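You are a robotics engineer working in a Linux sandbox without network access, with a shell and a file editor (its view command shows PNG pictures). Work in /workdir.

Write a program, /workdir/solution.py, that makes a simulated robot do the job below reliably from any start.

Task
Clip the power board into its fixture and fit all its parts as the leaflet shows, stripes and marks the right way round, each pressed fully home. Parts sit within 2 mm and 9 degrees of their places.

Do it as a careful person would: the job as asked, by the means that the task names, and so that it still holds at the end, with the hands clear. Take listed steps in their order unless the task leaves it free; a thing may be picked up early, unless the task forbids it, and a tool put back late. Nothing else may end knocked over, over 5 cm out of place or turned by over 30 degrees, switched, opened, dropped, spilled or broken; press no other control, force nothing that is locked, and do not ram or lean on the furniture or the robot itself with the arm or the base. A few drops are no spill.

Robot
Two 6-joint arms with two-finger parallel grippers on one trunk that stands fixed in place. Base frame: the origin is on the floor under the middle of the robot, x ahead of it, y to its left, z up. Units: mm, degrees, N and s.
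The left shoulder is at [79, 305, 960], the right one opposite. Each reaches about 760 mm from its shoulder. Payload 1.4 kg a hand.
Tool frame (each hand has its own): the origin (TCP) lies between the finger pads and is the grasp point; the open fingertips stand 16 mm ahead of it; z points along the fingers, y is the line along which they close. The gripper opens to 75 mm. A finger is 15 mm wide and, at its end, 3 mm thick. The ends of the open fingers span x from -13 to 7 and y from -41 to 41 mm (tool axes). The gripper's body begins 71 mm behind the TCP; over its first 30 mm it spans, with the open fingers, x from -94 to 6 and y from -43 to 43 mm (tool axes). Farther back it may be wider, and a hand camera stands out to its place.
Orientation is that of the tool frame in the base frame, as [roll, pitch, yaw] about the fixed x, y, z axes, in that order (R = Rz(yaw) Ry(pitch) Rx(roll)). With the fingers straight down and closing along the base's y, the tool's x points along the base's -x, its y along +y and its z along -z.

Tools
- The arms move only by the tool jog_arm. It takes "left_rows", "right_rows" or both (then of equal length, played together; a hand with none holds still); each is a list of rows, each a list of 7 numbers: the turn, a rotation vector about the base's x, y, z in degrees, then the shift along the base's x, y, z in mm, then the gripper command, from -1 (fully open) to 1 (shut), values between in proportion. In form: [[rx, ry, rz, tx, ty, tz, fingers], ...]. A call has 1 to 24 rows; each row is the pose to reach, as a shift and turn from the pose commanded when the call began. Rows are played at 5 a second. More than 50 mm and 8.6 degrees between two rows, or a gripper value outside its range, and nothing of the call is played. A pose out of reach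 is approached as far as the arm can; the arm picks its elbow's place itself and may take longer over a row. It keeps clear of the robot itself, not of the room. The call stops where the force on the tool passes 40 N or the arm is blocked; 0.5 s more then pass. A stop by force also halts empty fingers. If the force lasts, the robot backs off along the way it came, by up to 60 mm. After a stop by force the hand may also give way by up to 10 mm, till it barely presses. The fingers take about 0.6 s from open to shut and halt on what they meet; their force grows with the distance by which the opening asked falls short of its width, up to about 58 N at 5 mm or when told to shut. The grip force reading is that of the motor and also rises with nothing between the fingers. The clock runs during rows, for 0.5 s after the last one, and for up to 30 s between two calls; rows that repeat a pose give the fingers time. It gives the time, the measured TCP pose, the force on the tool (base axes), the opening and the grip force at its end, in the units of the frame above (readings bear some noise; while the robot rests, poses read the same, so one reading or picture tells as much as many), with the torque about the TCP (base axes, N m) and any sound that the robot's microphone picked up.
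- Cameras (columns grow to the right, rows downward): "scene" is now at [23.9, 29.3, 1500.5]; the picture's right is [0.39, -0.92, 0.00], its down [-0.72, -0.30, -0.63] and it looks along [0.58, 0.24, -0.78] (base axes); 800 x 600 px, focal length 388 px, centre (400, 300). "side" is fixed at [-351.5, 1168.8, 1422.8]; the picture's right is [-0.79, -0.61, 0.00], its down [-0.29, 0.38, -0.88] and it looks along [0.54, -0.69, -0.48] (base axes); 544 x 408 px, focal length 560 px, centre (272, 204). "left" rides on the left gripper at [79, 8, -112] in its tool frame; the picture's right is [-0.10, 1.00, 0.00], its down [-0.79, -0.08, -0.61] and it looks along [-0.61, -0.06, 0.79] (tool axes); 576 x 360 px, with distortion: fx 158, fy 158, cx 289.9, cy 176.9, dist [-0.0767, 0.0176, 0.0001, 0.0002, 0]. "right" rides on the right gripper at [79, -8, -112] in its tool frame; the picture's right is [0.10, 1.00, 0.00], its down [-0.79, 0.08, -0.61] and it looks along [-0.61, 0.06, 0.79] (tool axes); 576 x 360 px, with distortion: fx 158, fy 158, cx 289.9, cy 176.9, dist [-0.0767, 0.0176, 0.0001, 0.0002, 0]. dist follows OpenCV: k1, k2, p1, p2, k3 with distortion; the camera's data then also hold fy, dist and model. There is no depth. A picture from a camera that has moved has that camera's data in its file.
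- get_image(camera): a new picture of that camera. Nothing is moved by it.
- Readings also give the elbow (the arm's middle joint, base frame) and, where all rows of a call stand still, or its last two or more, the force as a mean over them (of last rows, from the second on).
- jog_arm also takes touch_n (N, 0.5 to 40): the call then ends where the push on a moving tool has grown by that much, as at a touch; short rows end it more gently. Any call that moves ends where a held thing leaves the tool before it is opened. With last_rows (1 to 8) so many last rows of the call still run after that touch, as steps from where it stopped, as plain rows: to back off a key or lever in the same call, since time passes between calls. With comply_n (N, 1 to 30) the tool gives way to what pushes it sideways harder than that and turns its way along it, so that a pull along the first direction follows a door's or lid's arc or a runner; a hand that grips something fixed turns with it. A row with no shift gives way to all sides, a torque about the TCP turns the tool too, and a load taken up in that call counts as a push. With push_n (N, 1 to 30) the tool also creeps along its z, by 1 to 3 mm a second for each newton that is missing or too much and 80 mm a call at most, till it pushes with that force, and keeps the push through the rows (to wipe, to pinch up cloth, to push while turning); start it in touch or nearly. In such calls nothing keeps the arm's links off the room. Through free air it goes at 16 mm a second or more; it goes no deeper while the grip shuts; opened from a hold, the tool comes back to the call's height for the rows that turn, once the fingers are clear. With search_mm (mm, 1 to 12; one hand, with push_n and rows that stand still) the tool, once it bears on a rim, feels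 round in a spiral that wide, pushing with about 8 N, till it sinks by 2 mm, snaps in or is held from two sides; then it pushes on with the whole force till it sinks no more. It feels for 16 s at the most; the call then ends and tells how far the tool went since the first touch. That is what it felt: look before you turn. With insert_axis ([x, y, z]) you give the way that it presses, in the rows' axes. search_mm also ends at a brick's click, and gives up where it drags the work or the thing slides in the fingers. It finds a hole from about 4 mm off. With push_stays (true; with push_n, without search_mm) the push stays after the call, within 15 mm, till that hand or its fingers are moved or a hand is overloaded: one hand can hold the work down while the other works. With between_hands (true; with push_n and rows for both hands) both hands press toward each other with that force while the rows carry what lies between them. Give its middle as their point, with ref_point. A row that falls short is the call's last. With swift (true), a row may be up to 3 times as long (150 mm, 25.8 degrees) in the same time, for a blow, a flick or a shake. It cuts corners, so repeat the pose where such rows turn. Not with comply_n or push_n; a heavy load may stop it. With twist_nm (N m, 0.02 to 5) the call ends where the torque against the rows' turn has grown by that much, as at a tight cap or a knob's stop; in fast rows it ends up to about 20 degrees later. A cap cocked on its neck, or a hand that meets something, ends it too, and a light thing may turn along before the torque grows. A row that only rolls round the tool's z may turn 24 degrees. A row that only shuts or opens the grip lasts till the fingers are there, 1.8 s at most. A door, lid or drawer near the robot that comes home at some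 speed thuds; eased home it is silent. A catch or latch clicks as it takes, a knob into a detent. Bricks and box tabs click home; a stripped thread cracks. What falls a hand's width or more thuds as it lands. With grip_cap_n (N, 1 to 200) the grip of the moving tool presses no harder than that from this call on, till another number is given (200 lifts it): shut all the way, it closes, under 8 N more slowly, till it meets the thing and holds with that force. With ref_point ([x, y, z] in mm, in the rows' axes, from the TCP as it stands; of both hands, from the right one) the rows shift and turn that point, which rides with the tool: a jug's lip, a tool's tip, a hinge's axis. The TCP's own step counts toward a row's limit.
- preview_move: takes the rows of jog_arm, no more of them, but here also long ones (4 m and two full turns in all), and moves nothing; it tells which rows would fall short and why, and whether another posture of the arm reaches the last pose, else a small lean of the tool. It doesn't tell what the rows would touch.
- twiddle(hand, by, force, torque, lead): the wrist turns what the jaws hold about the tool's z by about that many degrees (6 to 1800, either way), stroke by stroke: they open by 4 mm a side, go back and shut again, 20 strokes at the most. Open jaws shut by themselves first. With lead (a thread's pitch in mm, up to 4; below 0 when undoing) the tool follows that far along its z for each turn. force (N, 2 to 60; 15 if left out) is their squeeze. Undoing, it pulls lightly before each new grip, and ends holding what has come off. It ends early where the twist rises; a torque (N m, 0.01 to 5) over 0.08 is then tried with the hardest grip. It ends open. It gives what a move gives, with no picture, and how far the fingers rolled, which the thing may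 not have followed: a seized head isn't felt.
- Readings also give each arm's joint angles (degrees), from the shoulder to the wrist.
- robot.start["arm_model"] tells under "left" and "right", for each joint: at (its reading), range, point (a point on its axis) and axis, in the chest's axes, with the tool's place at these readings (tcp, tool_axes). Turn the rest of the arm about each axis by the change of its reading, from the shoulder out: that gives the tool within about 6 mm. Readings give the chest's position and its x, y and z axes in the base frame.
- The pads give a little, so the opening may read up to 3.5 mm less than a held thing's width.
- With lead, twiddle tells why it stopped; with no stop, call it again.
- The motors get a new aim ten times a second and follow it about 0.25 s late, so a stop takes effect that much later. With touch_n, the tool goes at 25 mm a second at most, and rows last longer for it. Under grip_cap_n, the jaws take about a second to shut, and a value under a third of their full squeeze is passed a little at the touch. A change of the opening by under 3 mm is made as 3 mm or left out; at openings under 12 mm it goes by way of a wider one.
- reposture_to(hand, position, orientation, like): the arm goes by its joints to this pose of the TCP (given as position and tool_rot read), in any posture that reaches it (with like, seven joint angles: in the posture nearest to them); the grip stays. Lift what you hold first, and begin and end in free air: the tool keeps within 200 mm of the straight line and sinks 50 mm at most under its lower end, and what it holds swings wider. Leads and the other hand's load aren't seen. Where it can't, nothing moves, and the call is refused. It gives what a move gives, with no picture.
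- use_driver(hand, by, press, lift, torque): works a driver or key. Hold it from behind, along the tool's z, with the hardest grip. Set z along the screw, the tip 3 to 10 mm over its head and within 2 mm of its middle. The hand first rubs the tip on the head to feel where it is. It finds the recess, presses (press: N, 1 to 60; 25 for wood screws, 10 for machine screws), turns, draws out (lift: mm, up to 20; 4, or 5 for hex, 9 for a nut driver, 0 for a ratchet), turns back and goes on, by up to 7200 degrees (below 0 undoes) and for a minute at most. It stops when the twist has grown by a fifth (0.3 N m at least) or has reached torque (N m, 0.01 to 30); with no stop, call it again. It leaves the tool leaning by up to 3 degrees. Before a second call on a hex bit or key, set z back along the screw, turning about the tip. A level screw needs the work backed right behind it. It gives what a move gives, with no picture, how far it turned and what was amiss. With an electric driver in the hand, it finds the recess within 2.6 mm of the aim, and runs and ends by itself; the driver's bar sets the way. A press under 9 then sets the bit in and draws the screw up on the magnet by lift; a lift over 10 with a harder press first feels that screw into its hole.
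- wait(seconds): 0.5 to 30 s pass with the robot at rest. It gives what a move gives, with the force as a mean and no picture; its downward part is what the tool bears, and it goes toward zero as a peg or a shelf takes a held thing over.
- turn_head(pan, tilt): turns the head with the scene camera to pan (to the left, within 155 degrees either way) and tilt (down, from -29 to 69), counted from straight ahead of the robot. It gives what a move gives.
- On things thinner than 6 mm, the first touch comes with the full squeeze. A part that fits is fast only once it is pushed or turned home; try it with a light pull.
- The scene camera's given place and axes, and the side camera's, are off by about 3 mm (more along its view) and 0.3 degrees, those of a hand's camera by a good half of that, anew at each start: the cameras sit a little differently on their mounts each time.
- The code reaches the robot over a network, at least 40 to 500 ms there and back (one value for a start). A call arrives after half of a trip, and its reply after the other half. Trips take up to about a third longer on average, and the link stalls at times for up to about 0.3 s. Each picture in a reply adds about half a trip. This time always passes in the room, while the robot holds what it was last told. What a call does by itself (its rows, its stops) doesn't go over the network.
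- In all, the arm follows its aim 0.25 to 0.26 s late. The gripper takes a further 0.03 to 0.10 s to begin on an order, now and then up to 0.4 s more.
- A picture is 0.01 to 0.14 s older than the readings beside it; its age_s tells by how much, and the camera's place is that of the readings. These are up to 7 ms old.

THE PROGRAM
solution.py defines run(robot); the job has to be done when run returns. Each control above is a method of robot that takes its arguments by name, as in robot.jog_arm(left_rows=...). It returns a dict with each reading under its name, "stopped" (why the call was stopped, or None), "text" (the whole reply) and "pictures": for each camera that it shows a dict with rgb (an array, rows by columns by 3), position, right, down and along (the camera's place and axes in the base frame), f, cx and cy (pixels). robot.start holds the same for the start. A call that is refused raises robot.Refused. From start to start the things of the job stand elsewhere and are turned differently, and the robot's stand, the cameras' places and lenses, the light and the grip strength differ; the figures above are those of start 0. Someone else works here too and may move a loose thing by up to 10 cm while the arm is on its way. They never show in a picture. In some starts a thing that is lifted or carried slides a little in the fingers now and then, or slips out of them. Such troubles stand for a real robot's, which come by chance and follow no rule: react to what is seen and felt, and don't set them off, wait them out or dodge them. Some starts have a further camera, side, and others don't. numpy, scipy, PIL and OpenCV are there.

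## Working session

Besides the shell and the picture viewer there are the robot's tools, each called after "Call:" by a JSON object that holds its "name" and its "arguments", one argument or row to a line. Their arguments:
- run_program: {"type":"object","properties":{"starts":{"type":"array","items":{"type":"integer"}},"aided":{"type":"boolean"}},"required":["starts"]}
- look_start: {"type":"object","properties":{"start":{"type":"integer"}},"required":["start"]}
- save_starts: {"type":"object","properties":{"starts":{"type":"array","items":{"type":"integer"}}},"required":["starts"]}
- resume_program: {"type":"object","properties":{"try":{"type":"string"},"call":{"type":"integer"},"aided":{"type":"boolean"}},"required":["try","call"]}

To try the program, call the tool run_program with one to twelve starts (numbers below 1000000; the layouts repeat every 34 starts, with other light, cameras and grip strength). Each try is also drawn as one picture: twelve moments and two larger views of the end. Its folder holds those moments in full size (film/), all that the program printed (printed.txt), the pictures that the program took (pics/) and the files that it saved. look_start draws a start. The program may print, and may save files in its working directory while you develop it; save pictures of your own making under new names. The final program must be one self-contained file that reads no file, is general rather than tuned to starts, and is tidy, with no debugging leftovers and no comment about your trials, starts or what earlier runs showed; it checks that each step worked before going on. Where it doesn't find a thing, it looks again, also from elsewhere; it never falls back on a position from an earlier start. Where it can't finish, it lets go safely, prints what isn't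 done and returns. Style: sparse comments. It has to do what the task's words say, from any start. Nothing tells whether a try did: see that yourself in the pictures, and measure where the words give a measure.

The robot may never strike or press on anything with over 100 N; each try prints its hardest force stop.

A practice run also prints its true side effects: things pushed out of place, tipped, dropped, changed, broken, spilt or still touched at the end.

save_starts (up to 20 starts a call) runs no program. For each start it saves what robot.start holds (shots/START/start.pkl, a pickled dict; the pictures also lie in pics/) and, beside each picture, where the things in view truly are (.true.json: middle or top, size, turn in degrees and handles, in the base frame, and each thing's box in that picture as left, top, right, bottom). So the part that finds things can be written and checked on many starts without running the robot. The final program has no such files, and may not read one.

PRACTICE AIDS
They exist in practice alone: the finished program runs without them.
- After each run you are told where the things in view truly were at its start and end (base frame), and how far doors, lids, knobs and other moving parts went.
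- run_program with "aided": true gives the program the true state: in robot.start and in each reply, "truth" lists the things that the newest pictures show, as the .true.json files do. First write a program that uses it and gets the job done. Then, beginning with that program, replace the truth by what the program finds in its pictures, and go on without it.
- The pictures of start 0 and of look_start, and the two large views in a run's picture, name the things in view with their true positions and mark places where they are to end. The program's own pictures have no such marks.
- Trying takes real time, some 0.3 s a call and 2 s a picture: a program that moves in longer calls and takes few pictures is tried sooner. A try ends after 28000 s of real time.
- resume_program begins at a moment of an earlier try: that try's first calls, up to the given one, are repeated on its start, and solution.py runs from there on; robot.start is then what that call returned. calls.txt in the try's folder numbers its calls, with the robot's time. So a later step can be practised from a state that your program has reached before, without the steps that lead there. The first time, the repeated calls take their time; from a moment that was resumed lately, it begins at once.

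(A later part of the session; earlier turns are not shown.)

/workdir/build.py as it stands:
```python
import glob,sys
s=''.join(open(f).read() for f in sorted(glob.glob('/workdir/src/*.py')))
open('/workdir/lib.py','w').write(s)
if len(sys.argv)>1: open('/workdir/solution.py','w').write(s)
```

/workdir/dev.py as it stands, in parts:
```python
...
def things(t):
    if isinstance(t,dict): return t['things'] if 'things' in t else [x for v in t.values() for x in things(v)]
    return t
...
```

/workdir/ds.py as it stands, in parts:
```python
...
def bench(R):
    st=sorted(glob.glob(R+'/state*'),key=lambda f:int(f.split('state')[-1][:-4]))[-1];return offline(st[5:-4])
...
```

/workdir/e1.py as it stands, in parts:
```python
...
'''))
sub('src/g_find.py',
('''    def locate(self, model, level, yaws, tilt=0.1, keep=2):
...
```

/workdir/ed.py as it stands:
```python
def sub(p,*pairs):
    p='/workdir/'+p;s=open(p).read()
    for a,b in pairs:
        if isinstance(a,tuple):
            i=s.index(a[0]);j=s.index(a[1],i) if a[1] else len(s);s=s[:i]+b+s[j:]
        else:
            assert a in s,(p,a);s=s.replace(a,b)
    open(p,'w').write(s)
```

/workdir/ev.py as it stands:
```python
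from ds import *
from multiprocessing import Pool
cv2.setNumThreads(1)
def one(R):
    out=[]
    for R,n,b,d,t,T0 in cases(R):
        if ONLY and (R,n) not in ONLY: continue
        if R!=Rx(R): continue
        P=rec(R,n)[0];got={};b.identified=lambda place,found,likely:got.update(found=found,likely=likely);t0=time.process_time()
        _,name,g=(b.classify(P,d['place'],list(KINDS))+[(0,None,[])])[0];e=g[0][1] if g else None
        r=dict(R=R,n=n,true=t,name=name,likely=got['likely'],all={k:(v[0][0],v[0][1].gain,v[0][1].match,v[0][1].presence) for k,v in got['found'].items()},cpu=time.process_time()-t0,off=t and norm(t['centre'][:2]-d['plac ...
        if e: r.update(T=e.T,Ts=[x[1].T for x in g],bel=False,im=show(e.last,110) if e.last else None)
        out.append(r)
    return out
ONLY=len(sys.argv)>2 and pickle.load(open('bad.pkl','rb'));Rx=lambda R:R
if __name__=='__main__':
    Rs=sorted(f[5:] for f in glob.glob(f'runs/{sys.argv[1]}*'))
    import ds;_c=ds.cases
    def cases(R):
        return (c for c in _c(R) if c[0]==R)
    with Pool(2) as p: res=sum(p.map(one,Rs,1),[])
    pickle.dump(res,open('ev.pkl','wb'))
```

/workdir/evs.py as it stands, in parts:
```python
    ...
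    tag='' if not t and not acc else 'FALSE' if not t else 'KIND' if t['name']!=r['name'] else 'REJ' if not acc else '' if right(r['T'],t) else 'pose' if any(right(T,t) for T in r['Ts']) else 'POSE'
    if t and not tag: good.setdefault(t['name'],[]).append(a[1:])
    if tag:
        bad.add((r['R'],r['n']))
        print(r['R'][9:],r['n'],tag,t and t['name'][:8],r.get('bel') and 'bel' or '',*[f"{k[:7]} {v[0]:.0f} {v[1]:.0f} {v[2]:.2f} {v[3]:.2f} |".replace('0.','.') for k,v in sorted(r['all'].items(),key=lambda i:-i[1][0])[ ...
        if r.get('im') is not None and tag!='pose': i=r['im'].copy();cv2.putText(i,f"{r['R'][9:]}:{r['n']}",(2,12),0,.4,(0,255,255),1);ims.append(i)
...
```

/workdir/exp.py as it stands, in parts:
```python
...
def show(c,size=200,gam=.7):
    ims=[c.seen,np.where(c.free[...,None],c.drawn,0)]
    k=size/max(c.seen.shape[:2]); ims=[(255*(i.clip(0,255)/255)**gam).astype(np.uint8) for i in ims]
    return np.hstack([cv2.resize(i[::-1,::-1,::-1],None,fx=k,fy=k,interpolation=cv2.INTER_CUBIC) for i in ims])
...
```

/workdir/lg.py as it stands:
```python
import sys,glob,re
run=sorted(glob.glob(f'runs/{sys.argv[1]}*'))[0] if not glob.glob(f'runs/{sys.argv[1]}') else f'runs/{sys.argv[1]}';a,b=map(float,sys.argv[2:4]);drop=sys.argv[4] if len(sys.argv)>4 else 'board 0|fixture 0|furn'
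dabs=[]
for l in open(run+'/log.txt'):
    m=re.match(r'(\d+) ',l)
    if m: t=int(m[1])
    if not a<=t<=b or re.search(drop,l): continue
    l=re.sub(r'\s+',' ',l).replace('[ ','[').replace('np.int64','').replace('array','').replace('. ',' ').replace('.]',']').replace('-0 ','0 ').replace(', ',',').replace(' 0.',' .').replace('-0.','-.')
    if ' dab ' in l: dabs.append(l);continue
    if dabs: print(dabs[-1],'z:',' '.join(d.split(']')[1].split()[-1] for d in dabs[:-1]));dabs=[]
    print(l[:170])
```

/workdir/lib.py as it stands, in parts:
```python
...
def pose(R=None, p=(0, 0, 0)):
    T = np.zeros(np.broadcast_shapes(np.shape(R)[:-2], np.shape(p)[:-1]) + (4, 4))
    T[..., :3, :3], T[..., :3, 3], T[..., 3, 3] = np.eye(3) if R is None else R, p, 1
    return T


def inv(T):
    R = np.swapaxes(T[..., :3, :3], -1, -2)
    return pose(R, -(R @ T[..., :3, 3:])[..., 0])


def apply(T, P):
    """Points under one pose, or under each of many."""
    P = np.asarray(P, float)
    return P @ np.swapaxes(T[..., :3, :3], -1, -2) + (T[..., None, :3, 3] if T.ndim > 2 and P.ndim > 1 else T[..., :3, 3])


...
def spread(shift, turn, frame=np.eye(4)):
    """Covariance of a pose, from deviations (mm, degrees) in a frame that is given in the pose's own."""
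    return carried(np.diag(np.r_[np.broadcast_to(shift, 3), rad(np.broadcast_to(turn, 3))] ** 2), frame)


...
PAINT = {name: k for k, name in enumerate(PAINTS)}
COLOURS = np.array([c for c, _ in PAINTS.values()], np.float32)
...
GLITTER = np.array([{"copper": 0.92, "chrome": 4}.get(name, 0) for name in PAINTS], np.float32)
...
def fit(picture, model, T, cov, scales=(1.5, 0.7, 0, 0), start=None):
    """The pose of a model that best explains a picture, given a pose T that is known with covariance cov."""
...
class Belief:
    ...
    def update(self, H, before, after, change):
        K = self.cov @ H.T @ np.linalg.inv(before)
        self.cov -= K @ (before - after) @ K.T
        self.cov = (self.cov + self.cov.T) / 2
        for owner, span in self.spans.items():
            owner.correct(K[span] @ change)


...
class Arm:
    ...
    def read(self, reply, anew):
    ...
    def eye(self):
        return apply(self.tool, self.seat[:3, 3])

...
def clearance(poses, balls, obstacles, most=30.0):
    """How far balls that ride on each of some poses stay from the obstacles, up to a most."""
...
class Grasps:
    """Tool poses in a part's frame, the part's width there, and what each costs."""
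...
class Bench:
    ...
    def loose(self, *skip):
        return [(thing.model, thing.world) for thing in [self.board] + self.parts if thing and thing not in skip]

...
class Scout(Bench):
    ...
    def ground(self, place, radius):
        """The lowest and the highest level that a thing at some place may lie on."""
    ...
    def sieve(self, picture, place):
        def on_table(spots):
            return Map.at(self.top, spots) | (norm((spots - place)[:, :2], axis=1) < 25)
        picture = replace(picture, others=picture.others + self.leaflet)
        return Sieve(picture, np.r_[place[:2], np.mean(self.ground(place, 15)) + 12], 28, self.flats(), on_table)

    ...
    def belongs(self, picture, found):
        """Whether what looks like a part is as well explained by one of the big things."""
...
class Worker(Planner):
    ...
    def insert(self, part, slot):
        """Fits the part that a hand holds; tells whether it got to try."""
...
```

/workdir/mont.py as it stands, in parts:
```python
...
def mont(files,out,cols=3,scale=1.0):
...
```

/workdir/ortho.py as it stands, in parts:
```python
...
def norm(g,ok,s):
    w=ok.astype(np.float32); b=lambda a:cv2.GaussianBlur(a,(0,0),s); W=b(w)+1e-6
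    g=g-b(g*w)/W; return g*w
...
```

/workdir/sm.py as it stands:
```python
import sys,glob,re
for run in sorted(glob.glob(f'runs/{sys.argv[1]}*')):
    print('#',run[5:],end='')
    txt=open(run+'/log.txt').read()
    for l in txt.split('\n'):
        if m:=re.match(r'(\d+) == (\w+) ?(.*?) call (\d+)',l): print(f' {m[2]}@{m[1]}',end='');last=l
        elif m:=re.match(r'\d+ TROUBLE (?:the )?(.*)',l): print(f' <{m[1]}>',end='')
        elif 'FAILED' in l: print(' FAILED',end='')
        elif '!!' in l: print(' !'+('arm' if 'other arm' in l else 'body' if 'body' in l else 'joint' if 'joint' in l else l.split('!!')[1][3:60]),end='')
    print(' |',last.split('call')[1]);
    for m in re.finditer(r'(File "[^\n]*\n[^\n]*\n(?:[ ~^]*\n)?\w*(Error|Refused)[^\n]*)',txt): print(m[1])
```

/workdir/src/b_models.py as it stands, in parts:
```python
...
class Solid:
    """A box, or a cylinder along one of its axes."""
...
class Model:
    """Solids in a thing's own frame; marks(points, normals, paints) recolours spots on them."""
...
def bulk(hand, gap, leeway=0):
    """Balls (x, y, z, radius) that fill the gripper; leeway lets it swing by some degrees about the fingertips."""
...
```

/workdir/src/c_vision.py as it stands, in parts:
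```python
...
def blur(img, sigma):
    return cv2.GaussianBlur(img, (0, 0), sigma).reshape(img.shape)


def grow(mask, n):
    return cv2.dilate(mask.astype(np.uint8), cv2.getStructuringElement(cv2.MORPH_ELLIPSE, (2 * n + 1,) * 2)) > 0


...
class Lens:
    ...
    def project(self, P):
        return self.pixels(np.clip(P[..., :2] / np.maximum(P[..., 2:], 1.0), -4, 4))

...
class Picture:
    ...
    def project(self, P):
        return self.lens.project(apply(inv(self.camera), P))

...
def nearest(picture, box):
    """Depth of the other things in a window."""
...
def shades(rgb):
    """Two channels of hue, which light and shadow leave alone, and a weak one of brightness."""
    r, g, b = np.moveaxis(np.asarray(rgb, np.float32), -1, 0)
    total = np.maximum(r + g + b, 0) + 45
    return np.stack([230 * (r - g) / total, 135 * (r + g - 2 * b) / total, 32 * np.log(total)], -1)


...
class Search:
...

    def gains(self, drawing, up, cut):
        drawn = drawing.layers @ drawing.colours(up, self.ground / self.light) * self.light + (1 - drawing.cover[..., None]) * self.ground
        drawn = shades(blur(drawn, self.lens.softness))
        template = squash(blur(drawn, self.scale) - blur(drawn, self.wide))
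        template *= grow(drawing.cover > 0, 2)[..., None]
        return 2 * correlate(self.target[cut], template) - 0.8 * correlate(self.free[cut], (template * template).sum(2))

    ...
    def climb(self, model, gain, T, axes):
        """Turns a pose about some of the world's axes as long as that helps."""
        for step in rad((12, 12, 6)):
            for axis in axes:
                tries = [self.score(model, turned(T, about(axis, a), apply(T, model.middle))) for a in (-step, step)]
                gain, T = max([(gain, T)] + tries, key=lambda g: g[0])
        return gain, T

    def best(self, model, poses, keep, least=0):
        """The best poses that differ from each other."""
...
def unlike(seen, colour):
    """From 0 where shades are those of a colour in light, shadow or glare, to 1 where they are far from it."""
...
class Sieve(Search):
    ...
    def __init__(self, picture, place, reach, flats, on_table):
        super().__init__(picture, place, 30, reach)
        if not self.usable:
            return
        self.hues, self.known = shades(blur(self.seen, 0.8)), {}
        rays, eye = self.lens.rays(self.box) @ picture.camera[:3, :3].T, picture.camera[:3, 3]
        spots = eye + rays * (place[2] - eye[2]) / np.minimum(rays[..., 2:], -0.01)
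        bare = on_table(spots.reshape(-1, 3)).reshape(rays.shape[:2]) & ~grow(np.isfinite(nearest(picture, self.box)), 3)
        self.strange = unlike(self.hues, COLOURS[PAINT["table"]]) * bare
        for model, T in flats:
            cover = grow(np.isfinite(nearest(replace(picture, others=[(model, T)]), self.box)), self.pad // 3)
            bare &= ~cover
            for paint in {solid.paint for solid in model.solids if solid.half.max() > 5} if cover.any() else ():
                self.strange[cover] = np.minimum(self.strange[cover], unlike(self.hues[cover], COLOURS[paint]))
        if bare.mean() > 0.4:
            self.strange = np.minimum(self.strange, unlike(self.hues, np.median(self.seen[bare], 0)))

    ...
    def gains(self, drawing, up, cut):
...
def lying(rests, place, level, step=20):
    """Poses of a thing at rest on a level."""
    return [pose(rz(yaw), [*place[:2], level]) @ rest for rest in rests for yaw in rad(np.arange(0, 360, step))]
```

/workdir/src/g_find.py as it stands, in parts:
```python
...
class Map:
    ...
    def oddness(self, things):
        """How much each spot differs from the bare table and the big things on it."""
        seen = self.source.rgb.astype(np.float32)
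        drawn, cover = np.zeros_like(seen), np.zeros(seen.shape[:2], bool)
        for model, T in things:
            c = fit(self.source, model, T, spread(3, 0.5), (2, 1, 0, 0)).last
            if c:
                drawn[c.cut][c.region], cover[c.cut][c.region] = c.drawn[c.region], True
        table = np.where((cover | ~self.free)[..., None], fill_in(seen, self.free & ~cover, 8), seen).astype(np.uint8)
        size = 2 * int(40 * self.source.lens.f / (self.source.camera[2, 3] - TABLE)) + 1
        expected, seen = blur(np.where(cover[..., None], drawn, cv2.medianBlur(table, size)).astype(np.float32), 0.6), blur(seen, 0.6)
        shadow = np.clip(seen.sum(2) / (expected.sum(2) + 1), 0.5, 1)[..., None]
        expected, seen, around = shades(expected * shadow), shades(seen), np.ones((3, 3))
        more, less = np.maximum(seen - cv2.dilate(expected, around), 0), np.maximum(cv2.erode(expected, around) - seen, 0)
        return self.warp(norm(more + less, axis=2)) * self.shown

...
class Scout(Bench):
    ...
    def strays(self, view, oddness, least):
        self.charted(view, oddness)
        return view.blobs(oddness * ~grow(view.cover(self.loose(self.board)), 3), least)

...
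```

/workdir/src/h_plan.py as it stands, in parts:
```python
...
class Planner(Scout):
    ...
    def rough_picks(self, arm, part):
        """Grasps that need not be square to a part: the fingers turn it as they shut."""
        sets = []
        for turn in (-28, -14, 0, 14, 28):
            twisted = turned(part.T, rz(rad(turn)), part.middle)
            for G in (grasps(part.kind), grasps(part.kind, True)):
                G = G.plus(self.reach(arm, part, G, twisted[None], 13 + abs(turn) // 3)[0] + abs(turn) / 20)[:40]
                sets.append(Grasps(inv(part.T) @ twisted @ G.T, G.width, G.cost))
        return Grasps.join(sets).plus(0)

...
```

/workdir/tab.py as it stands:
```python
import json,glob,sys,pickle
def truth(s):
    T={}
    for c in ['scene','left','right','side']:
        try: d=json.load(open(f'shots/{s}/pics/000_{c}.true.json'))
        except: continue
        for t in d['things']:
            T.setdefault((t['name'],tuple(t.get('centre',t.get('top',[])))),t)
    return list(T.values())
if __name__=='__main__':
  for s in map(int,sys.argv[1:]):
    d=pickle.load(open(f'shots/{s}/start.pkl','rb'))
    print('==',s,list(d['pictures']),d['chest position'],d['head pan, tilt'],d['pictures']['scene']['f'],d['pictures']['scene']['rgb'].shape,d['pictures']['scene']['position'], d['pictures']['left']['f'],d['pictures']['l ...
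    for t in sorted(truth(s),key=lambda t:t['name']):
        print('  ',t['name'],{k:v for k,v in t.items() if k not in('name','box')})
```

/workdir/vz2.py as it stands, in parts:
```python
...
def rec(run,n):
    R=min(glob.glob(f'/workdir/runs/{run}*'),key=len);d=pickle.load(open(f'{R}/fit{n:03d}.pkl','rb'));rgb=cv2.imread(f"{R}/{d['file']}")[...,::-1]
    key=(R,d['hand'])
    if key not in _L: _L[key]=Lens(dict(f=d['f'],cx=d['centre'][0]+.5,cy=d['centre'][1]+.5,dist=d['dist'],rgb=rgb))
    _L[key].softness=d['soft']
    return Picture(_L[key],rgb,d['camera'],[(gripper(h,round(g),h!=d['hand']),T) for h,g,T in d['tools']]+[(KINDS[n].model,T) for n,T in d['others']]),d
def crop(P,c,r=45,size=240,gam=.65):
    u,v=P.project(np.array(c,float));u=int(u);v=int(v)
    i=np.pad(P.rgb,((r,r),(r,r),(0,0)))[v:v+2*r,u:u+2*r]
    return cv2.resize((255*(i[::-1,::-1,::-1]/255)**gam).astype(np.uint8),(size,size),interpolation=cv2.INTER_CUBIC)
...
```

Call:
{"name": "run_program", "arguments": {
  "starts": [0,2,22],
  "aided": true
}}

```text
start 0: the program ran to its end; ended at 454 s after 210 calls; force stops 0; side effects: pb board is still touched; picture: runs/039_start0/film.png
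truly, at the start (base frame, mm): power board middle [473.0, 584.0, 763.0], turned -154.0 degrees; signal header middle [611.0, 58.0, 746.0], turned -21.0 degrees; small capacitor middle [463.0, 198.0, 749.0], turned 99.0 degrees; small capacitor middle [657.0, -78.0, 748.0], turned 151.0 degrees; board relay middle [504.0, 203.0, 754.0], turned -111.0 degrees; board relay middle [394.0, -172.0, 753.0], turned -86.0 degrees; ring choke middle [261.0, 592.0, 758.0], turned -173.0 degrees; transformer middle [502.0, -254.0, 759.0], turned -86.0 degrees; three-way terminal middle [284.0, 354.0, 747.0], turned -124.0 degrees; four-way terminal middle [343.0, 62.0, 747.0], turned -125.0 degrees; large capacitor middle [221.0, 641.0, 752.0], turned 151.0 degrees; large capacitor middle [235.0, 473.0, 752.0], turned 72.0 degrees; finned regulator middle [671.0, 148.0, 751.0], turned -112.0 degrees; cartridge fuse middle [530.0, 198.0, 746.0], turned -50.0 degrees; narrow kitting plate middle [325.0, 504.0, 744.0], turned -79.0 degrees; front left swing clip middle [441.0, 327.0, 759.0], turned to 0.0 degrees (shut 0.0, open 90.0)
truly, at the end (base frame, mm): power board middle [497.0, 224.0, 767.0], turned -138.0 degrees; signal header middle [611.0, 58.0, 746.0], turned -21.0 degrees; small capacitor middle [363.0, -42.0, 748.0], turned -35.0 degrees; small capacitor middle [657.0, -78.0, 748.0], turned 151.0 degrees; board relay middle [320.0, 266.0, 746.0], turned 55.0 degrees; board relay middle [394.0, -172.0, 753.0], turned -86.0 degrees; ring choke middle [261.0, 592.0, 758.0], turned -173.0 degrees; transformer middle [502.0, -254.0, 759.0], turned -86.0 degrees; three-way terminal middle [284.0, 354.0, 747.0], turned -124.0 degrees; four-way terminal middle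 [343.0, 62.0, 747.0], turned -125.0 degrees; large capacitor middle [221.0, 641.0, 752.0], turned 151.0 degrees; large capacitor middle [235.0, 473.0, 752.0], turned 72.0 degrees; finned regulator middle [671.0, 148.0, 751.0], turned -112.0 degrees; back left swing clip middle [503.0, 340.0, 759.0], turned to 0.0 degrees (shut 0.0, open 90.0); front left swing clip middle [441.0, 327.0, 759.0], turned to 0.0 degrees (shut 0.0, open 90.0); back right swing clip middle [546.0, 126.0, 759.0], turned to 0.0 degrees (shut 0.0, open 90.0)
truly, parts that move: front left swing clip turns from 0 (shut) to 90 (open) degrees: 0 at the start, 0 to 0 on the way, 0 at the end; back left swing clip turns from 0 (shut) to 90 (open) degrees: 0 at the start, 0 to 0 on the way, 0 at the end; front right swing clip turns from 0 (shut) to 90 (open) degrees: 0 at the start, 0 to 0 on the way, 0 at the end; back right swing clip turns from 0 (shut) to 90 (open) degrees: 0 at the start, 0 to 0 on the way, 0 at the end
failed lay the board in

start 2: the program ran to its end; ended at 1896 s after 797 calls; force stops 0; side effects: none; picture: runs/039_start2/film.png
truly, at the start (base frame, mm): power board middle [473.0, 330.0, 767.0], turned 65.0 degrees; signal header middle [305.0, -77.0, 746.0], turned -134.0 degrees; small capacitor middle [694.0, -66.0, 748.0], turned -51.0 degrees; small capacitor middle [608.0, -194.0, 748.0], turned 1.0 degrees; board relay middle [412.0, -99.0, 753.0], turned -104.0 degrees; board relay middle [576.0, -382.0, 753.0], turned -93.0 degrees; ring choke middle [260.0, 61.0, 756.0], turned 105.0 degrees; transformer middle [337.0, -352.0, 759.0], turned -155.0 degrees; three-way terminal middle [224.0, 409.0, 747.0], turned 72.0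 degrees; four-way terminal middle [573.0, 20.0, 747.0], turned 79.0 degrees; large capacitor middle [430.0, 102.0, 754.0], turned -80.0 degrees; large capacitor middle [243.0, 272.0, 752.0], turned 82.0 degrees; finned regulator middle [268.0, -275.0, 751.0], turned -75.0 degrees; cartridge fuse middle [347.0, 111.0, 761.0], turned -106.0 degrees; front left swing clip middle [401.0, 185.0, 759.0], turned to 0.0 degrees (shut 0.0, open 90.0); front right swing clip middle [408.0, -33.0, 759.0], turned to 0.0 degrees (shut 0.0, open 90.0)
truly, at the end (base frame, mm): power board middle [436.0, 76.0, 760.0], turned -88.0 degrees; signal header middle [431.0, -8.0, 757.0], turned -88.0 degrees; small capacitor middle [694.0, -66.0, 748.0], turned -51.0 degrees; small capacitor middle [608.0, -194.0, 748.0], turned 1.0 degrees; board relay middle [412.0, -99.0, 753.0], turned -104.0 degrees; board relay middle [576.0, -382.0, 753.0], turned -93.0 degrees; ring choke middle [427.0, 142.0, 763.0], turned 92.0 degrees; transformer middle [337.0, -352.0, 759.0], turned -155.0 degrees; three-way terminal middle [224.0, 409.0, 747.0], turned 72.0 degrees; four-way terminal middle [573.0, 20.0, 747.0], turned 79.0 degrees; large capacitor middle [573.0, 126.0, 752.0], turned -68.0 degrees; large capacitor middle [243.0, 272.0, 752.0], turned 82.0 degrees; finned regulator middle [268.0, -275.0, 751.0], turned -75.0 degrees; cartridge fuse middle [429.0, 90.0, 769.0], turned 92.0 degrees; front left swing clip middle [405.0, 181.0, 759.0], turned to 90.0 degrees (shut 0.0, open 90.0); back left swing clip middle [461.0, 183.0, 759.0], turned to 90.0 degrees (shut 0.0, open 90.0)
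truly, parts that move: front left swing clip turns from 0 (shut) to 90 (open) degrees: 0 at the start, 0 to 90 on the way, 90 at the end; front right swing clip turns from 0 (shut) to 90 (open) degrees: 0 at the start, 0 to 90 on the way, 90 at the end; back left swing clip turns from 0 (shut) to 90 (open) degrees: 0 at the start, 0 to 90 on the way, 90 at the end; back right swing clip turns from 0 (shut) to 90 (open) degrees: 0 at the start, 0 to 90 on the way, 90 at the end

start 22: the program ran to its end; ended at 778 s after 355 calls; force stops 0; side effects: none; picture: runs/039_start22/film.png
truly, at the start (base frame, mm): power board middle [479.0, 396.0, 767.0], turned -81.0 degrees; signal header middle [468.0, 61.0, 748.0], turned 162.0 degrees; small capacitor middle [620.0, -186.0, 748.0], turned 30.0 degrees; small capacitor middle [631.0, -46.0, 748.0], turned 64.0 degrees; board relay middle [656.0, -131.0, 753.0], turned -52.0 degrees; board relay middle [416.0, 30.0, 748.0], turned -50.0 degrees; ring choke middle [393.0, 307.0, 756.0], turned 31.0 degrees; transformer middle [261.0, 94.0, 759.0], turned 120.0 degrees; three-way terminal middle [329.0, 425.0, 747.0], turned 93.0 degrees; four-way terminal middle [355.0, -206.0, 747.0], turned 45.0 degrees; large capacitor middle [328.0, 82.0, 752.0], turned -150.0 degrees; large capacitor middle [462.0, 177.0, 754.0], turned -130.0 degrees; finned regulator middle [627.0, 38.0, 751.0], turned 117.0 degrees; cartridge fuse middle [467.0, 110.0, 746.0], turned -179.0 degrees; front left swing clip middle [387.0, 206.0, 759.0], turned to 0.0 degrees (shut 0.0, open 90.0); back left swing clip middle [449.0, 219.0, 759.0], turned to 0.0 degrees (shut 0.0, open 90.0)
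truly, at the end (base frame, mm): power board middle [440.0, 106.0, 762.0], turned -78.0 degrees; signal header middle [374.0, -69.0, 746.0], turned -140.0 degrees; small capacitor middle [620.0, -186.0, 748.0], turned 30.0 degrees; small capacitor middle [631.0, -46.0, 748.0], turned 64.0 degrees; board relay middle [656.0, -131.0, 753.0], turned -52.0 degrees; board relay middle [307.0, 21.0, 746.0], turned -140.0 degrees; ring choke middle [393.0, 307.0, 756.0], turned 31.0 degrees; transformer middle [261.0, 94.0, 759.0], turned 120.0 degrees; three-way terminal middle [329.0, 425.0, 747.0], turned 93.0 degrees; four-way terminal middle [355.0, -206.0, 747.0], turned 45.0 degrees; large capacitor middle [328.0, 82.0, 752.0], turned -150.0 degrees; large capacitor middle [312.0, -80.0, 752.0], turned 146.0 degrees; finned regulator middle [627.0, 38.0, 751.0], turned 117.0 degrees; cartridge fuse middle [465.0, 111.0, 746.0], turned -179.0 degrees; front left swing clip middle [387.0, 206.0, 759.0], turned to 0.0 degrees (shut 0.0, open 90.0); back left swing clip middle [449.0, 219.0, 759.0], turned to 0.0 degrees (shut 0.0, open 90.0)
truly, parts that move: front left swing clip turns from 0 (shut) to 90 (open) degrees: 0 at the start, 0 to 0 on the way, 0 at the end; back left swing clip turns from 0 (shut) to 90 (open) degrees: 0 at the start, 0 to 0 on the way, 0 at the end; front right swing clip turns from 0 (shut) to 90 (open) degrees: 0 at the start, 0 to 0 on the way, 0 at the end; back right swing clip turns from 0 (shut) to 90 (open) degrees: 0 at the start, 0 to 0 on the way, 0 at the end
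failed lay the board in
```

```bash
cd /workdir; python sm.py 039
```

```text
# 039_start0 0@0 1@89 2@278 <left hand doesn't get to where it should> <board is not where it was> <left hand doesn't get to where it should> <left hand doesn't get to where it should> <left hand doesn't get to where it should> <left hand doesn't get to where it should> FAILED |  112 cpu 88 MB 208
# 039_start2 0@0 1@81 <large capacitor is not where it was> <regulator is not where it was> <header is not where it was> <header is not where it was> 2@656 3@704 4@719 5@736 6@752 7@773 8@937 !stopped in row 19 (left hand): the held thing left the to <left hand lost its hold> !arm <right hand doesn't get to where it should> 9@1378 <fuse has to be gripped anew> <fuse doesn't go in> 10@1748 end@1896 |  797 cpu 565 MB 249
# 039_start22 0@0 1@119 2@492 <board doesn't lie flat in its fixture> <board doesn't lie flat in its fixture> <board doesn't lie flat in its fixture> <board doesn't lie flat in its fixture> <board doesn't lie flat in its fixture> <board doesn't lie flat in its fixture> FAILED |  177 cpu 169 MB 237
```

```bash
cd /workdir; python lg.py 039_start0 278 350 'furn' | cut -c1-120; echo; python lg.py 039_start22 60 120 'fixture 0|weigh|furn' | cut -c1-120;  python lg.py 039_start22 440 495 'see|weigh|furn' | cut -c1-120
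```

```text
278 ident 47 [413.9 291.5] 
278 == 2 lay the board in call 112 cpu 88 MB 208 
284 weigh 2 [(0,0,3927),(1,0,-1399)] 
284 see 48 l board .83 3926 .89 
284 plan board inf None None 
292 see 49 l board .82 4615 .89 
295 see 50 l board .81 5257 .89 
300 TROUBLE the left hand doesn't get to where it should 
306 see 51 l board .8 1473 .73 
306 plan board inf None None 
311 see 52 l board .82 4703 .88 
313 see 53 l board .82 5352 .89 
320 seize left False 29.9 0 [0 0 0 0 0 0] 
322 TROUBLE the board is not where it was 
337 see 55 l fixture .71 2038 .72 
341 ident 57 [405.7 326.9] 
348 ident 58 [405.7 326.9] 

88 ident 16 [465.5 180.6] large ca 1210 m0.75 p0.94 | four-way 531 m0.69 p0.75 | 
100 ident 17 [419.4 30.7] relay 914 m0.93 p0.97 | 
106 ident 18 [470.8 60.5] header 625 m0.97 p0.97 | 
111 ident 19 [473.2 108.6] header 185 m0.75 p0.68 | 
119 ident 20 [473.2 108.6] 
119 == 1 empty the fixture call 47 cpu 38 MB 215 
440 ident 64 [385.7 15.8] 
446 ident 65 [385.7 15.8] 
454 ident 66 [418.7 215.2] 
460 ident 67 [418.7 215.2] 
469 ident 68 [396.5 -19 ] 
479 ident 69 [396.5 -19 ] 
484 ident 70 [463 -7.4] 
492 ident 71 [463 -7.4] 
492 == 2 lay the board in call 177 cpu 169 MB 237 
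```

```bash
cd /workdir && rm -f v/*; python - <<'EOF'
from ds import *
ims=[]
for n in (19,20):
    P,d=rec('039_start22',n);ims.append(crop(P,d['place'],40,220))
o=sorted(glob.glob('runs/039_start22/odd*'));print(o)
for f in o[:2]:
    i=cv2.imread(f);ims.append(cv2.resize(np.vstack([i[170:310,280:460],i[590:730,280:460]]),(220,340))[::1])
for n in (50,53):
    P,d=rec('039_start0',n);ims.append(crop(P,apply(d['T'],(-16,-7,8)),50,220))
mont(ims,'v/a.png',6,.85)
for n in (53,):
    P,d=rec('039_start0',n);T=inv(d['T'])@d['tools'][0][2];print(T[:3,:3].round(2)*10,apply(T,(0,0,16)),tw(d['T']))
EOF
```

```text
['runs/039_start22/odd001.jpg', 'runs/039_start22/odd044.jpg']
[[ 8.7 -4.7 -1.8]
 [-4.6 -8.8  0.8]
 [-1.9  0.1 -9.8]] [-33.5  10.5  16.1] [ 474.2  600.5  753.7   -2.1   10.3 -153.7]
```

View /workdir/v/a.png

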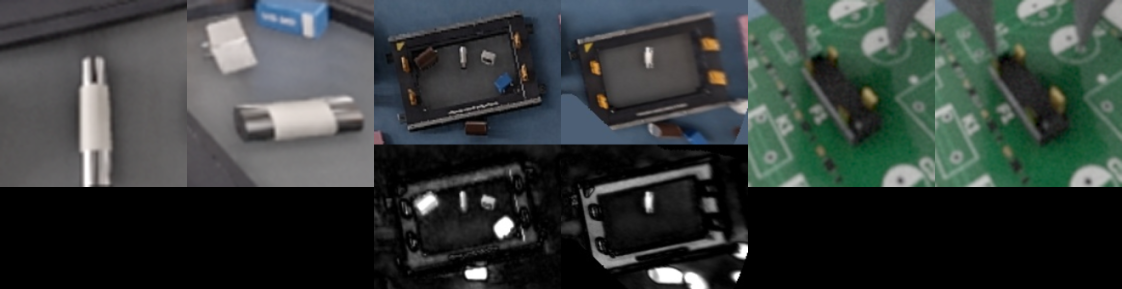

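```bash
cd /workdir && rm -f v/*; cat > dbg.py <<'EOF'
from ds import *
def dbg(R,n,name,b=None):
    b=b or bench('runs/'+R);P,d=rec(R,n);place=d['place'] if 'place' in d else apply(d['T'],KINDS[name].model.middle);S=b.sieve(P,place);kind=KINDS[name];low,high=b.ground(place,20);ims=[]
    for gain,T in S.best(kind.model,lying(kind.rests,place,(low+high)/2),2,-1e3):
        gain,T=S.climb(kind.model,gain,T,(2,))
        e=fit(P,kind.model,T,spread((5,5,3),(5,5,8),pose(T[:3,:3].T,kind.model.middle)),(1.2,.7,0,0))
        print(R,n,int(gain),int(e.gain),round(e.match,2),round(e.presence,2),b.belongs(P,e),T[:3,3],e.T[:3,3]);ims.append(show(e.last,130))
    return ims[:1]
if __name__=='__main__':
    ims=[]
    for a in sys.argv[2:]: R,n=a.split(':');ims+=dbg(R,int(n),sys.argv[1])
    mont(ims,'v/a.png',4,1)
EOF
python dbg.py fuse 039_start22:19 039_start22:20 038_start13:26 038_start23:37 038_start4:23 038_start9:44 038_start3:44 038_start15:27
```

```text
039_start22 19 -25 -47 0.47 0.59 False [466.5 107.  746. ] [466.  105.5 737.3]
039_start22 19 -25 -46 0.47 0.58 False [466.5 107.  746. ] [465.8 105.4 737.7]
039_start22 20 22 9 0.84 0.57 False [460.9  54.7 746. ] [463.8  52.7 746.1]
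039_start22 20 22 9 0.84 0.59 False [460.9  54.7 746. ] [462.3  52.1 745.8]
038_start13 26 145 100 0.84 0.86 False [ 628.9 -356.6  745. ] [ 625.  -359.9  745.2]
038_start13 26 145 100 0.84 0.86 False [ 628.9 -356.6  745. ] [ 625.  -359.9  745.2]
038_start23 37 58 179 0.75 0.66 False [434.9 219.2 750.5] [435.3 218.2 755.2]
038_start23 37 58 183 0.76 0.66 False [434.9 219.2 750.5] [435.4 218.2 755.4]
038_start4 23 39 27 0.89 0.44 False [238.3 156.1 750.5] [234.7 149.3 749.3]
038_start4 23 39 27 0.89 0.44 False [238.3 156.1 750.5] [234.7 149.3 749.3]
038_start9 44 124 -110 0.78 -0.12 False [ 502.6 -210.8  754.2] [ 499.5 -207.5  752.4]
038_start9 44 124 -110 0.79 -0.11 False [ 502.6 -210.8  754.2] [ 500.  -206.6  752.2]
038_start3 44 478 222 0.83 0.96 False [313.  152.8 745. ] [312.1 153.1 755. ]
038_start3 44 478 222 0.83 0.96 False [313.  152.8 745. ] [312.1 153.1 755. ]
038_start15 27 228 145 0.85 0.95 False [ 388.9 -110.   750.5] [ 387.8 -112.1  749.6]
038_start15 27 228 144 0.85 0.95 False [ 388.9 -110.   750.5] [ 387.8 -112.1  749.6]
```

View /workdir/v/a.png

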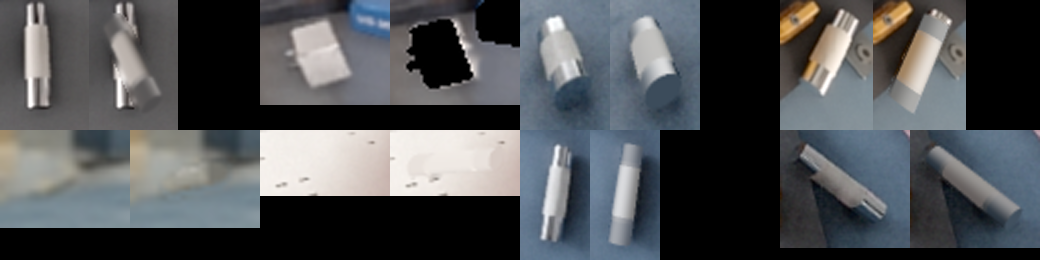

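```bash
cd /workdir && cat > /tmp/e.py <<'EOF'
import sys; sys.path.insert(0,'/workdir')
from ed import sub
sub('src/c_vision.py',
(('''        for model, T in flats:
            cover = grow''','''    def gains(self, drawing, up, cut):
        total'''),'''        around = shades(cv2.medianBlur(self.seen.astype(np.uint8), 2 * min(int(1.35 * self.pad), 100) + 1))
        self.strange = np.minimum(self.strange, ((self.hues - around) ** 2).sum(2) / 13 ** 2)
        for model, T in flats:
            for paint in {solid.paint for solid in model.solids if solid.half.max() > 5}:
                piece = Model([solid for solid in model.solids if solid.paint == paint])
                cover = grow(np.isfinite(nearest(replace(picture, others=[(piece, T)]), self.box)), self.pad // 4)
                self.strange[cover] = np.minimum(self.strange[cover], unlike(self.hues[cover], COLOURS[paint]))

    def evidence(self, paint):
        if paint not in self.known:
            favour = 0.6 * self.strange if paint == PAINT["chrome"] else self.strange - unlike(self.hues, COLOURS[paint])
            self.known[paint] = np.pad(favour, self.pad) * self.free
        return self.known[paint]

'''),
('''        template *= grow(drawing.cover > 0, 2)[..., None]
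''','''        template *= (grow(drawing.cover > 0, 2) * (1 - np.minimum(blur(drawing.layers @ GLITTER[drawing.groups // 6], 1.5), 0.8)))[..., None]
'''))
sub('src/h_plan.py',
('''                sets.append(Grasps(inv(part.T) @ twisted @ G.T, G.width, G.cost))
''','''                G.T = inv(part.T) @ twisted @ G.T
                sets.append(G[[clearance(T[None], bulk(arm.hand, min(width + 15 + abs(turn) // 3, 75)), [(part.model, np.eye(4))])[0] > 2.5
                               for T, width in zip(G.T, G.width)]])
'''),('for turn in (-28, -14, 0, 14, 28):','for turn in (0,) if part is self.board else (-28, -14, 0, 14, 28):'))
sub('src/g_find.py',('~grow(view.cover(self.loose(self.board)), 3), least)','~grow(view.cover(self.loose(self.mounted and self.board)), 3), least)'))
EOF
python /tmp/e.py && python build.py && python dbg.py fuse 039_start22:19 039_start22:20 038_start13:26 038_start23:37 038_start4:23 038_start9:44 038_start3:44 038_start15:27 | awk 'NR%2'; cat t51.py | head -8 | cut -c1-220
```

```text
039_start22 19 254 106 0.62 0.94 False [467.2 107.9 746. ] [465.7 107.6 753.1]
039_start22 20 293 243 0.86 0.88 False [468.1 109.3 746. ] [466.6 106.7 744.8]
038_start13 26 372 109 0.88 0.86 False [ 624.6 -360.1  745. ] [ 622.7 -361.2  746.8]
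038_start23 37 284 198 0.84 0.73 False [425.7 215.5 750.5] [431.  215.6 755.7]
038_start4 23 238 -54 0.44 0.71 False [392.2 -62.8 750.5] [393.4 -59.9 749.2]
038_start9 44 231 110 0.78 0.67 False [ 503.2 -292.   754.2] [ 502.1 -294.9  755.8]
038_start3 44 436 222 0.83 0.96 False [313.  152.8 745. ] [312.1 153.1 755. ]
038_start15 27 366 149 0.85 0.95 False [ 385.9 -112.   750.5] [ 386.7 -111.7  750.3]
from vz2 import *
def scene(f):
    d,C,qs=pickle.load(open(f[:-3]+'pkl','rb'));rgb=cv2.imread(f)[...,::-1].copy();return Picture(Lens(dict(d,rgb=rgb)),rgb,C,[(PLINTH,np.eye(4))])
if __name__=='__main__':
  ims=[]
  for s in (0,7,17,22):
    f=sorted(glob.glob(f'runs/036_start{s}/scene*.png'))[0];P=scene(f);st=sorted(glob.glob(f'runs/036_start{s}/state*'),key=lambda f:int(f.split('state')[-1][:-4]))[1];b=offline(st[5:-4])
    b.furnished=lambda fits:setattr(b,'fits',fits);b.find_leaflet(P);e=max(b.fits,key=lambda e:e.gain);print(s,[(int(e.gain),round(float(e.match),2),round(float(e.presence),2)) for e in b.fits],tw(inv(b.fixture.T)@e.T));
```

```bash
cd /workdir && python - <<'EOF'
from ds import *
b=bench('runs/039_start22');P,d=rec('039_start22',43);e=fit(P,FIXTURE,b.fixture.T,spread(3,.5),(2,1,0,0));c=e.last
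for p in ((-115,0,0),(0,74,0),(0,0,-10)):
    u,v=P.project(apply(e.T,p)).astype(int)-c.box[:2];print(c.seen[v,u],c.drawn[v,u])
print(e.match,[(m.box.half,T[:3,3]) for m,T in b.furniture])
EOF
python lg.py 039_start2 60 660 'fixture 0|weigh|furn|see' | cut -c1-100 | head -32
```

```text
[48. 42. 44.] [53.8 44.3 38.8]
[40. 37. 41.] [53.8 44.3 38.8]
[77. 74. 73.] [75.1 72.3 72.2]
0.63986963 [(array([100.,  90.,   9.]), array([ 483.1, -194.1,  740. ])), (array([120. ,  32. ,   4.5]), array([270.7, 378.4, 740. ]))]
81 ident 16 [432.7 110.1] large ca 966 m0.66 p0.84 | 
81 == 1 empty the fixture call 39 cpu 20 MB 198 
104 ident 22 [423.4 108.9] 
108 ident 25 [423.4 108.9] 
108 TROUBLE the large capacitor is not where it was 
118 ident 28 [500 166.3] 
125 ident 29 [500 166.3] 
131 ident 30 [422.2 30.1] header 98 m0.47 p0.62 | regulato 170 m0.47 p0.77 | 
137 ident 31 [359.5 155.3] 
141 ident 32 [359.5 155.3] 
146 ident 33 [363.8 192.4] 
151 ident 34 [363.8 192.4] 
156 ident 35 [501.8 126.1] 
161 ident 36 [501.8 126.1] 
165 ident 37 [502.8 91.9] 
170 ident 38 [502.8 91.9] 
174 ident 39 [504.5 50.7] 
182 ident 40 [504.5 50.7] 
186 ident 41 [505.5 16.1] 
192 ident 42 [505.5 16.1] header 252 m0.91 p0.43 | fuse 108 m0.95 p0.77 | four-way 967 m0.94 p0.96 |
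192 ident 43 [505.5 16.1] 
204 ident 44 [361.7 127.5] 
211 ident 45 [361.7 127.5] 
216 ident 46 [426.7 195.1] 
221 ident 47 [426.7 195.1] 
226 ident 48 [483.5 199.7] 
233 ident 49 [483.5 199.7] 
241 ident 52 [414.7 44 ] large ca 603 m0.73 p0.59 | 
251 ident 55 [414.7 44 ] large ca 531 m0.68 p0.70 | 
251 TROUBLE the regulator is not where it was 
268 ident 58 [426.3 41.8] 
279 ident 59 [426.3 41.8] header 251 m0.78 p0.45 | fuse 87 m0.76 p0.38 | 
```

```bash
cd /workdir && cat > /tmp/e.py <<'EOF'
import sys; sys.path.insert(0,'/workdir')
from ed import sub
sub('src/g_find.py',('''        for model, T in things:
            c = fit(self.source, model, T,''','''        for k, (model, T) in enumerate(things):
            c = fit(replace(self.source, others=self.source.others + things[k + 1:]), model, T,'''))
sub('ev.py',("r.update(T=e.T,","r.update(area=e.last.region.sum(),T=e.T,"))
sub('evs.py',("good.setdefault(t['name'],[]).append(a[1:])","good.setdefault(t['name'],[]).append((a[0]/r['area'],*a[1:]))"),("tag,t and t['name'][:8],","tag,t and t['name'][:8],a and round(a[0]/r['area'],2),"))
EOF
python /tmp/e.py && python build.py; export OMP_NUM_THREADS=1; nohup python ev.py 038 > ev.log 2>&1 &
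cd /workdir; python lg.py 039_start2 82 108 'fixture 0|furn' | cut -c1-90; python lg.py 039_start2 1378 1748 'see|weigh|furn|gauged|shift' | cut -c1-150|tail -28
```

```text
92 see 17 l large cap .54 25 .68 [2 1 0 1 2 -4] |T -1 0 -2 y-12 t0 
101 see 18 l large cap .11 -118 .0 [0 0 0 0 0 0] |T 6 68 -2 y-155 t0 
101 see 19 l large cap .12 -111 .01 [0 0 0 0 0 0] |T 6 68 -2 y-155 t0 
104 see 20 l large cap .05 -188 -.0 [0 0 0 0 0 0] |T 6 68 -2 y-155 t0 
104 see 21 l large cap .07 -177 -.0 [0 0 0 0 0 0] |T 6 68 -2 y-155 t0 
104 ident 22 [423.4 108.9] 
108 see 23 l large cap .06 -162 -.01 [0 0 0 0 0 0] |T 6 68 -2 y-155 t0 
108 see 24 l large cap .02 -180 -.0 [0 0 0 0 0 0] |T 6 68 -2 y-155 t0 
108 ident 25 [423.4 108.9] 
108 TROUBLE the large capacitor is not where it was 
1378 sits True [0.6 0 -1.7 .3 -2.9 -.1] (186,160) 
1378 == 9 fit the fuse call 538 cpu 532 MB 249 
1390 plan fuse 1.45 left ((10),([3.2,-10.9,9.9,-131.9,-5 ,11.4])) 
1396 seize left True 8.8 10 [0 -.3 -.4 0 0 0 ] 
1416 plan fuse 1.61 inf None 
1436 plan fuse .48 inf None 
1449 plan fuse inf inf None 
1477 TROUBLE the fuse has to be gripped anew 
1482 plan fuse 1.55 right ((10),([-4.6,-6.8,12.2,6.3,157.7,41.3])) 
1490 seize right True 8.8 10 [0 -.3 -.1 0 0 0 ] 
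1538 plan fuse .7 inf None 
1606 dab 23 [1.3 -.1] [-.3 -.9 -.9] 1.5  z: -.5 0 0 .3 -.8 .4 -.7 -.7 .4 1.2 .8 -.1 1 1.3 .7 1.8 .7 .1 0 -.2 .8 .9 -.1 .2 -.9
1608 TROUBLE the fuse doesn't go in 
1637 plan fuse .59 inf None 
1714 dab 23 [0 -.7] [1.2 .2 -3.4] 1.5  z: 1.2 1.1 1 .2 -.1 .5 -.7 -.9 1.1 .6 .6 1.7 -.8 -.8 -1 -.6 1.6 .2 .8 .7 .3 -.5 -.9 .1 .3 1.6 .1 .8 -2.6
1726 press 36 [-.6 1.1 34.6] [-17.2 -9.2 7.4] 
1729 press 0 [0.4 1.3 3.2] [-15 -6.6 13.7] 
1730 pull 1.21 [([1.4,-.8,-4.3])] 
1742 press 36 [1.4 .7 32.3] [-16.8 -10.3 8.2] 
1745 press 0 [-.8 0 1.4] [-14.5 -7.1 13.5] 
1748 sits True [-.4 .6 .2 -.7 -.7 1.2] (183,183) 
1748 == 10 fit the choke call 723 cpu 559 MB 249 
```

```bash
cd /workdir && rm -f v/*; python lg.py 039_start2 1625 1900 'board 0|weigh|furn|choke|dab|press' | grep 'fuse' | cut -c1-90; python - <<'EOF'
from ds import *
R='039_start2';b=bench('runs/'+R);ims=[];seen=set()
for f in sorted(glob.glob(f'runs/{R}/fit*.pkl'))[::-1][:45]:
    n=int(f.split('fit')[-1][:-4]);P,d=rec(R,n);c=apply(b.board.T,(-16,-7,12));dist=norm(c-P.camera[:3,3])
    if d['file'] in seen or dist>230: continue
    seen.add(d['file'])
    try: i=crop(P,c,int(30*158/dist),170);cv2.putText(i,str(n),(2,12),0,.4,(0,255,255),1);ims.append(i)
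    except Exception: pass
mont(ims[:12],'v/a.png',6,1)
EOF
grep -h -i -B1 -A12 'cartridge' runs/039_start2/pics/*true.json 2>/dev/null | tail -c 300; ls runs/039_start2/pics | tail -3
```

```text
1627 see 307 l fuse .52 47 .69 [1 0 -1 8 -4 -4] |T -1 2 0 y-1 t-74 
1627 see 308 r fuse .76 21 .16 [0 0 0 0 0 0] |T -1 2 0 y-1 t-74 
1627 see 309 r fuse .0 0 .0 [0 0 0 0 0 0] |T -1 2 0 y-1 t-74 
1627 see 310 r fuse .62 4 .79 [0 0 0 0 0 0] |T -1 2 0 y-1 t-74 
1633 see 313 l fuse .3 1 .8 [0 0 0 0 0 0] |T 1 3 0 y-2 t-75 
1633 see 314 l fuse .32 2 .8 [0 0 0 0 0 0] |T 1 3 0 y-2 t-75 
1633 see 315 r fuse .55 -10 .43 [0 0 0 0 0 0] |T 1 3 0 y-2 t-75 
1633 see 316 r fuse .61 4 .4 [0 0 0 0 0 0] |T 1 3 0 y-2 t-75 
1633 see 317 r fuse .59 20 .08 [0 0 0 0 0 0] |T 1 3 0 y-2 t-75 
1637 see 320 l fuse .56 71 .52 [0 0 -1 -11 -6 -4] |T 1 3 0 y-9 t-87 
1637 see 321 r fuse .36 9 .27 [0 0 0 0 0 0] |T 1 3 0 y-9 t-87 
1637 see 322 r fuse .51 -1 .12 [0 0 0 0 0 0] |T 1 3 0 y-9 t-87 
1637 see 323 r fuse .51 7 .38 [0 0 0 0 0 0] |T 1 3 0 y-9 t-87 
1637 plan fuse .59 inf None 
1648 see 325 r fuse .53 0 .75 |T 0 2 -3 y2 t2 
1648 see 326 r fuse .38 -14 .75 |T 0 2 -3 y2 t2 
1748 see 331 r fuse .9 193 .96 [0 1 0 -1 -1 1] |T 0 3 -3 y-179 t-42 
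845_left.png
858_left.json
858_left.png
```

View /workdir/v/a.png

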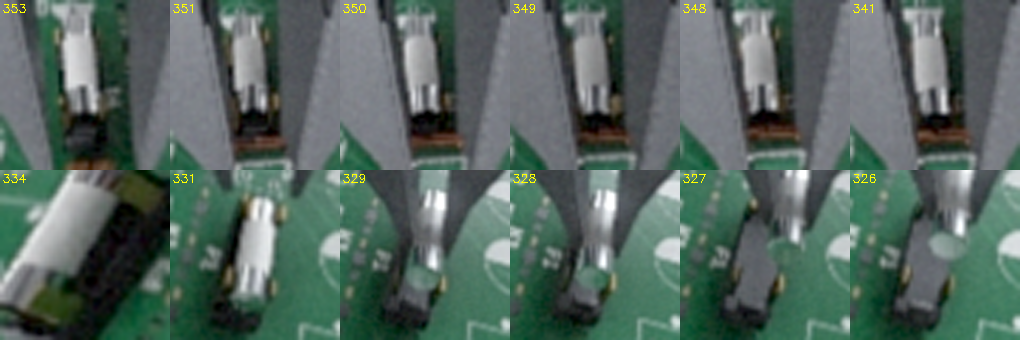

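```bash
cd /workdir && rm -f v/*; python - <<'EOF'
from ds import *
R='039_start2';b=bench('runs/'+R);ims=[]
for n in (334,331):
    P,d=rec(R,n);c=apply(b.board.T,(-16,-7,12));dist=norm(c-P.camera[:3,3]);ims.append(crop(P,c,int(48*158/dist*(1.6 if n==334 else .7)),330,.55))
P,d=rec(R,334);P.others=P.others[:2];e=fit(P,BOARD.model,b.board.T,spread(3,1),(2,1,0,0));M=Model(BOARD.model.solids[1:]+[Solid('white',(-35,3),(-12,-2),(8.5,18.5),0)])
ims.append(show(fit(P,M,e.T,spread(.01,.01),(0,)).last,330,.55));print(e.match)
mont(ims,'v/a.png',3,1);i=cv2.imread('v/a.png');cv2.imwrite('v/a.png',np.hstack([i[:,:330],i[:,i.shape[1]//3:i.shape[1]//3+330],i[:,2*i.shape[1]//3:]])[:,:1300])
EOF
python - <<'EOF'
import json,glob
for f in sorted(glob.glob('/workdir/runs/039_start2/pics/*.json'))[-2:]: print(open(f).read()[:100])
EOF
ls runs/039_start2 | grep -v 'fit\|shot\|state\|odd\|scene'
```

```text
0.7190058
{"position": [431.3, 212.5, 904.4], "right": [0.998, -0.0628, 0.0024], "down": [-0.0538, -0.8327, 0.
{"position": [431.6, 213.9, 934.7], "right": [0.9984, -0.0566, 0.0001], "down": [-0.0474, -0.8333, 0
calls.txt
film
film.png
log.txt
pics
printed.txt
solution.py
```

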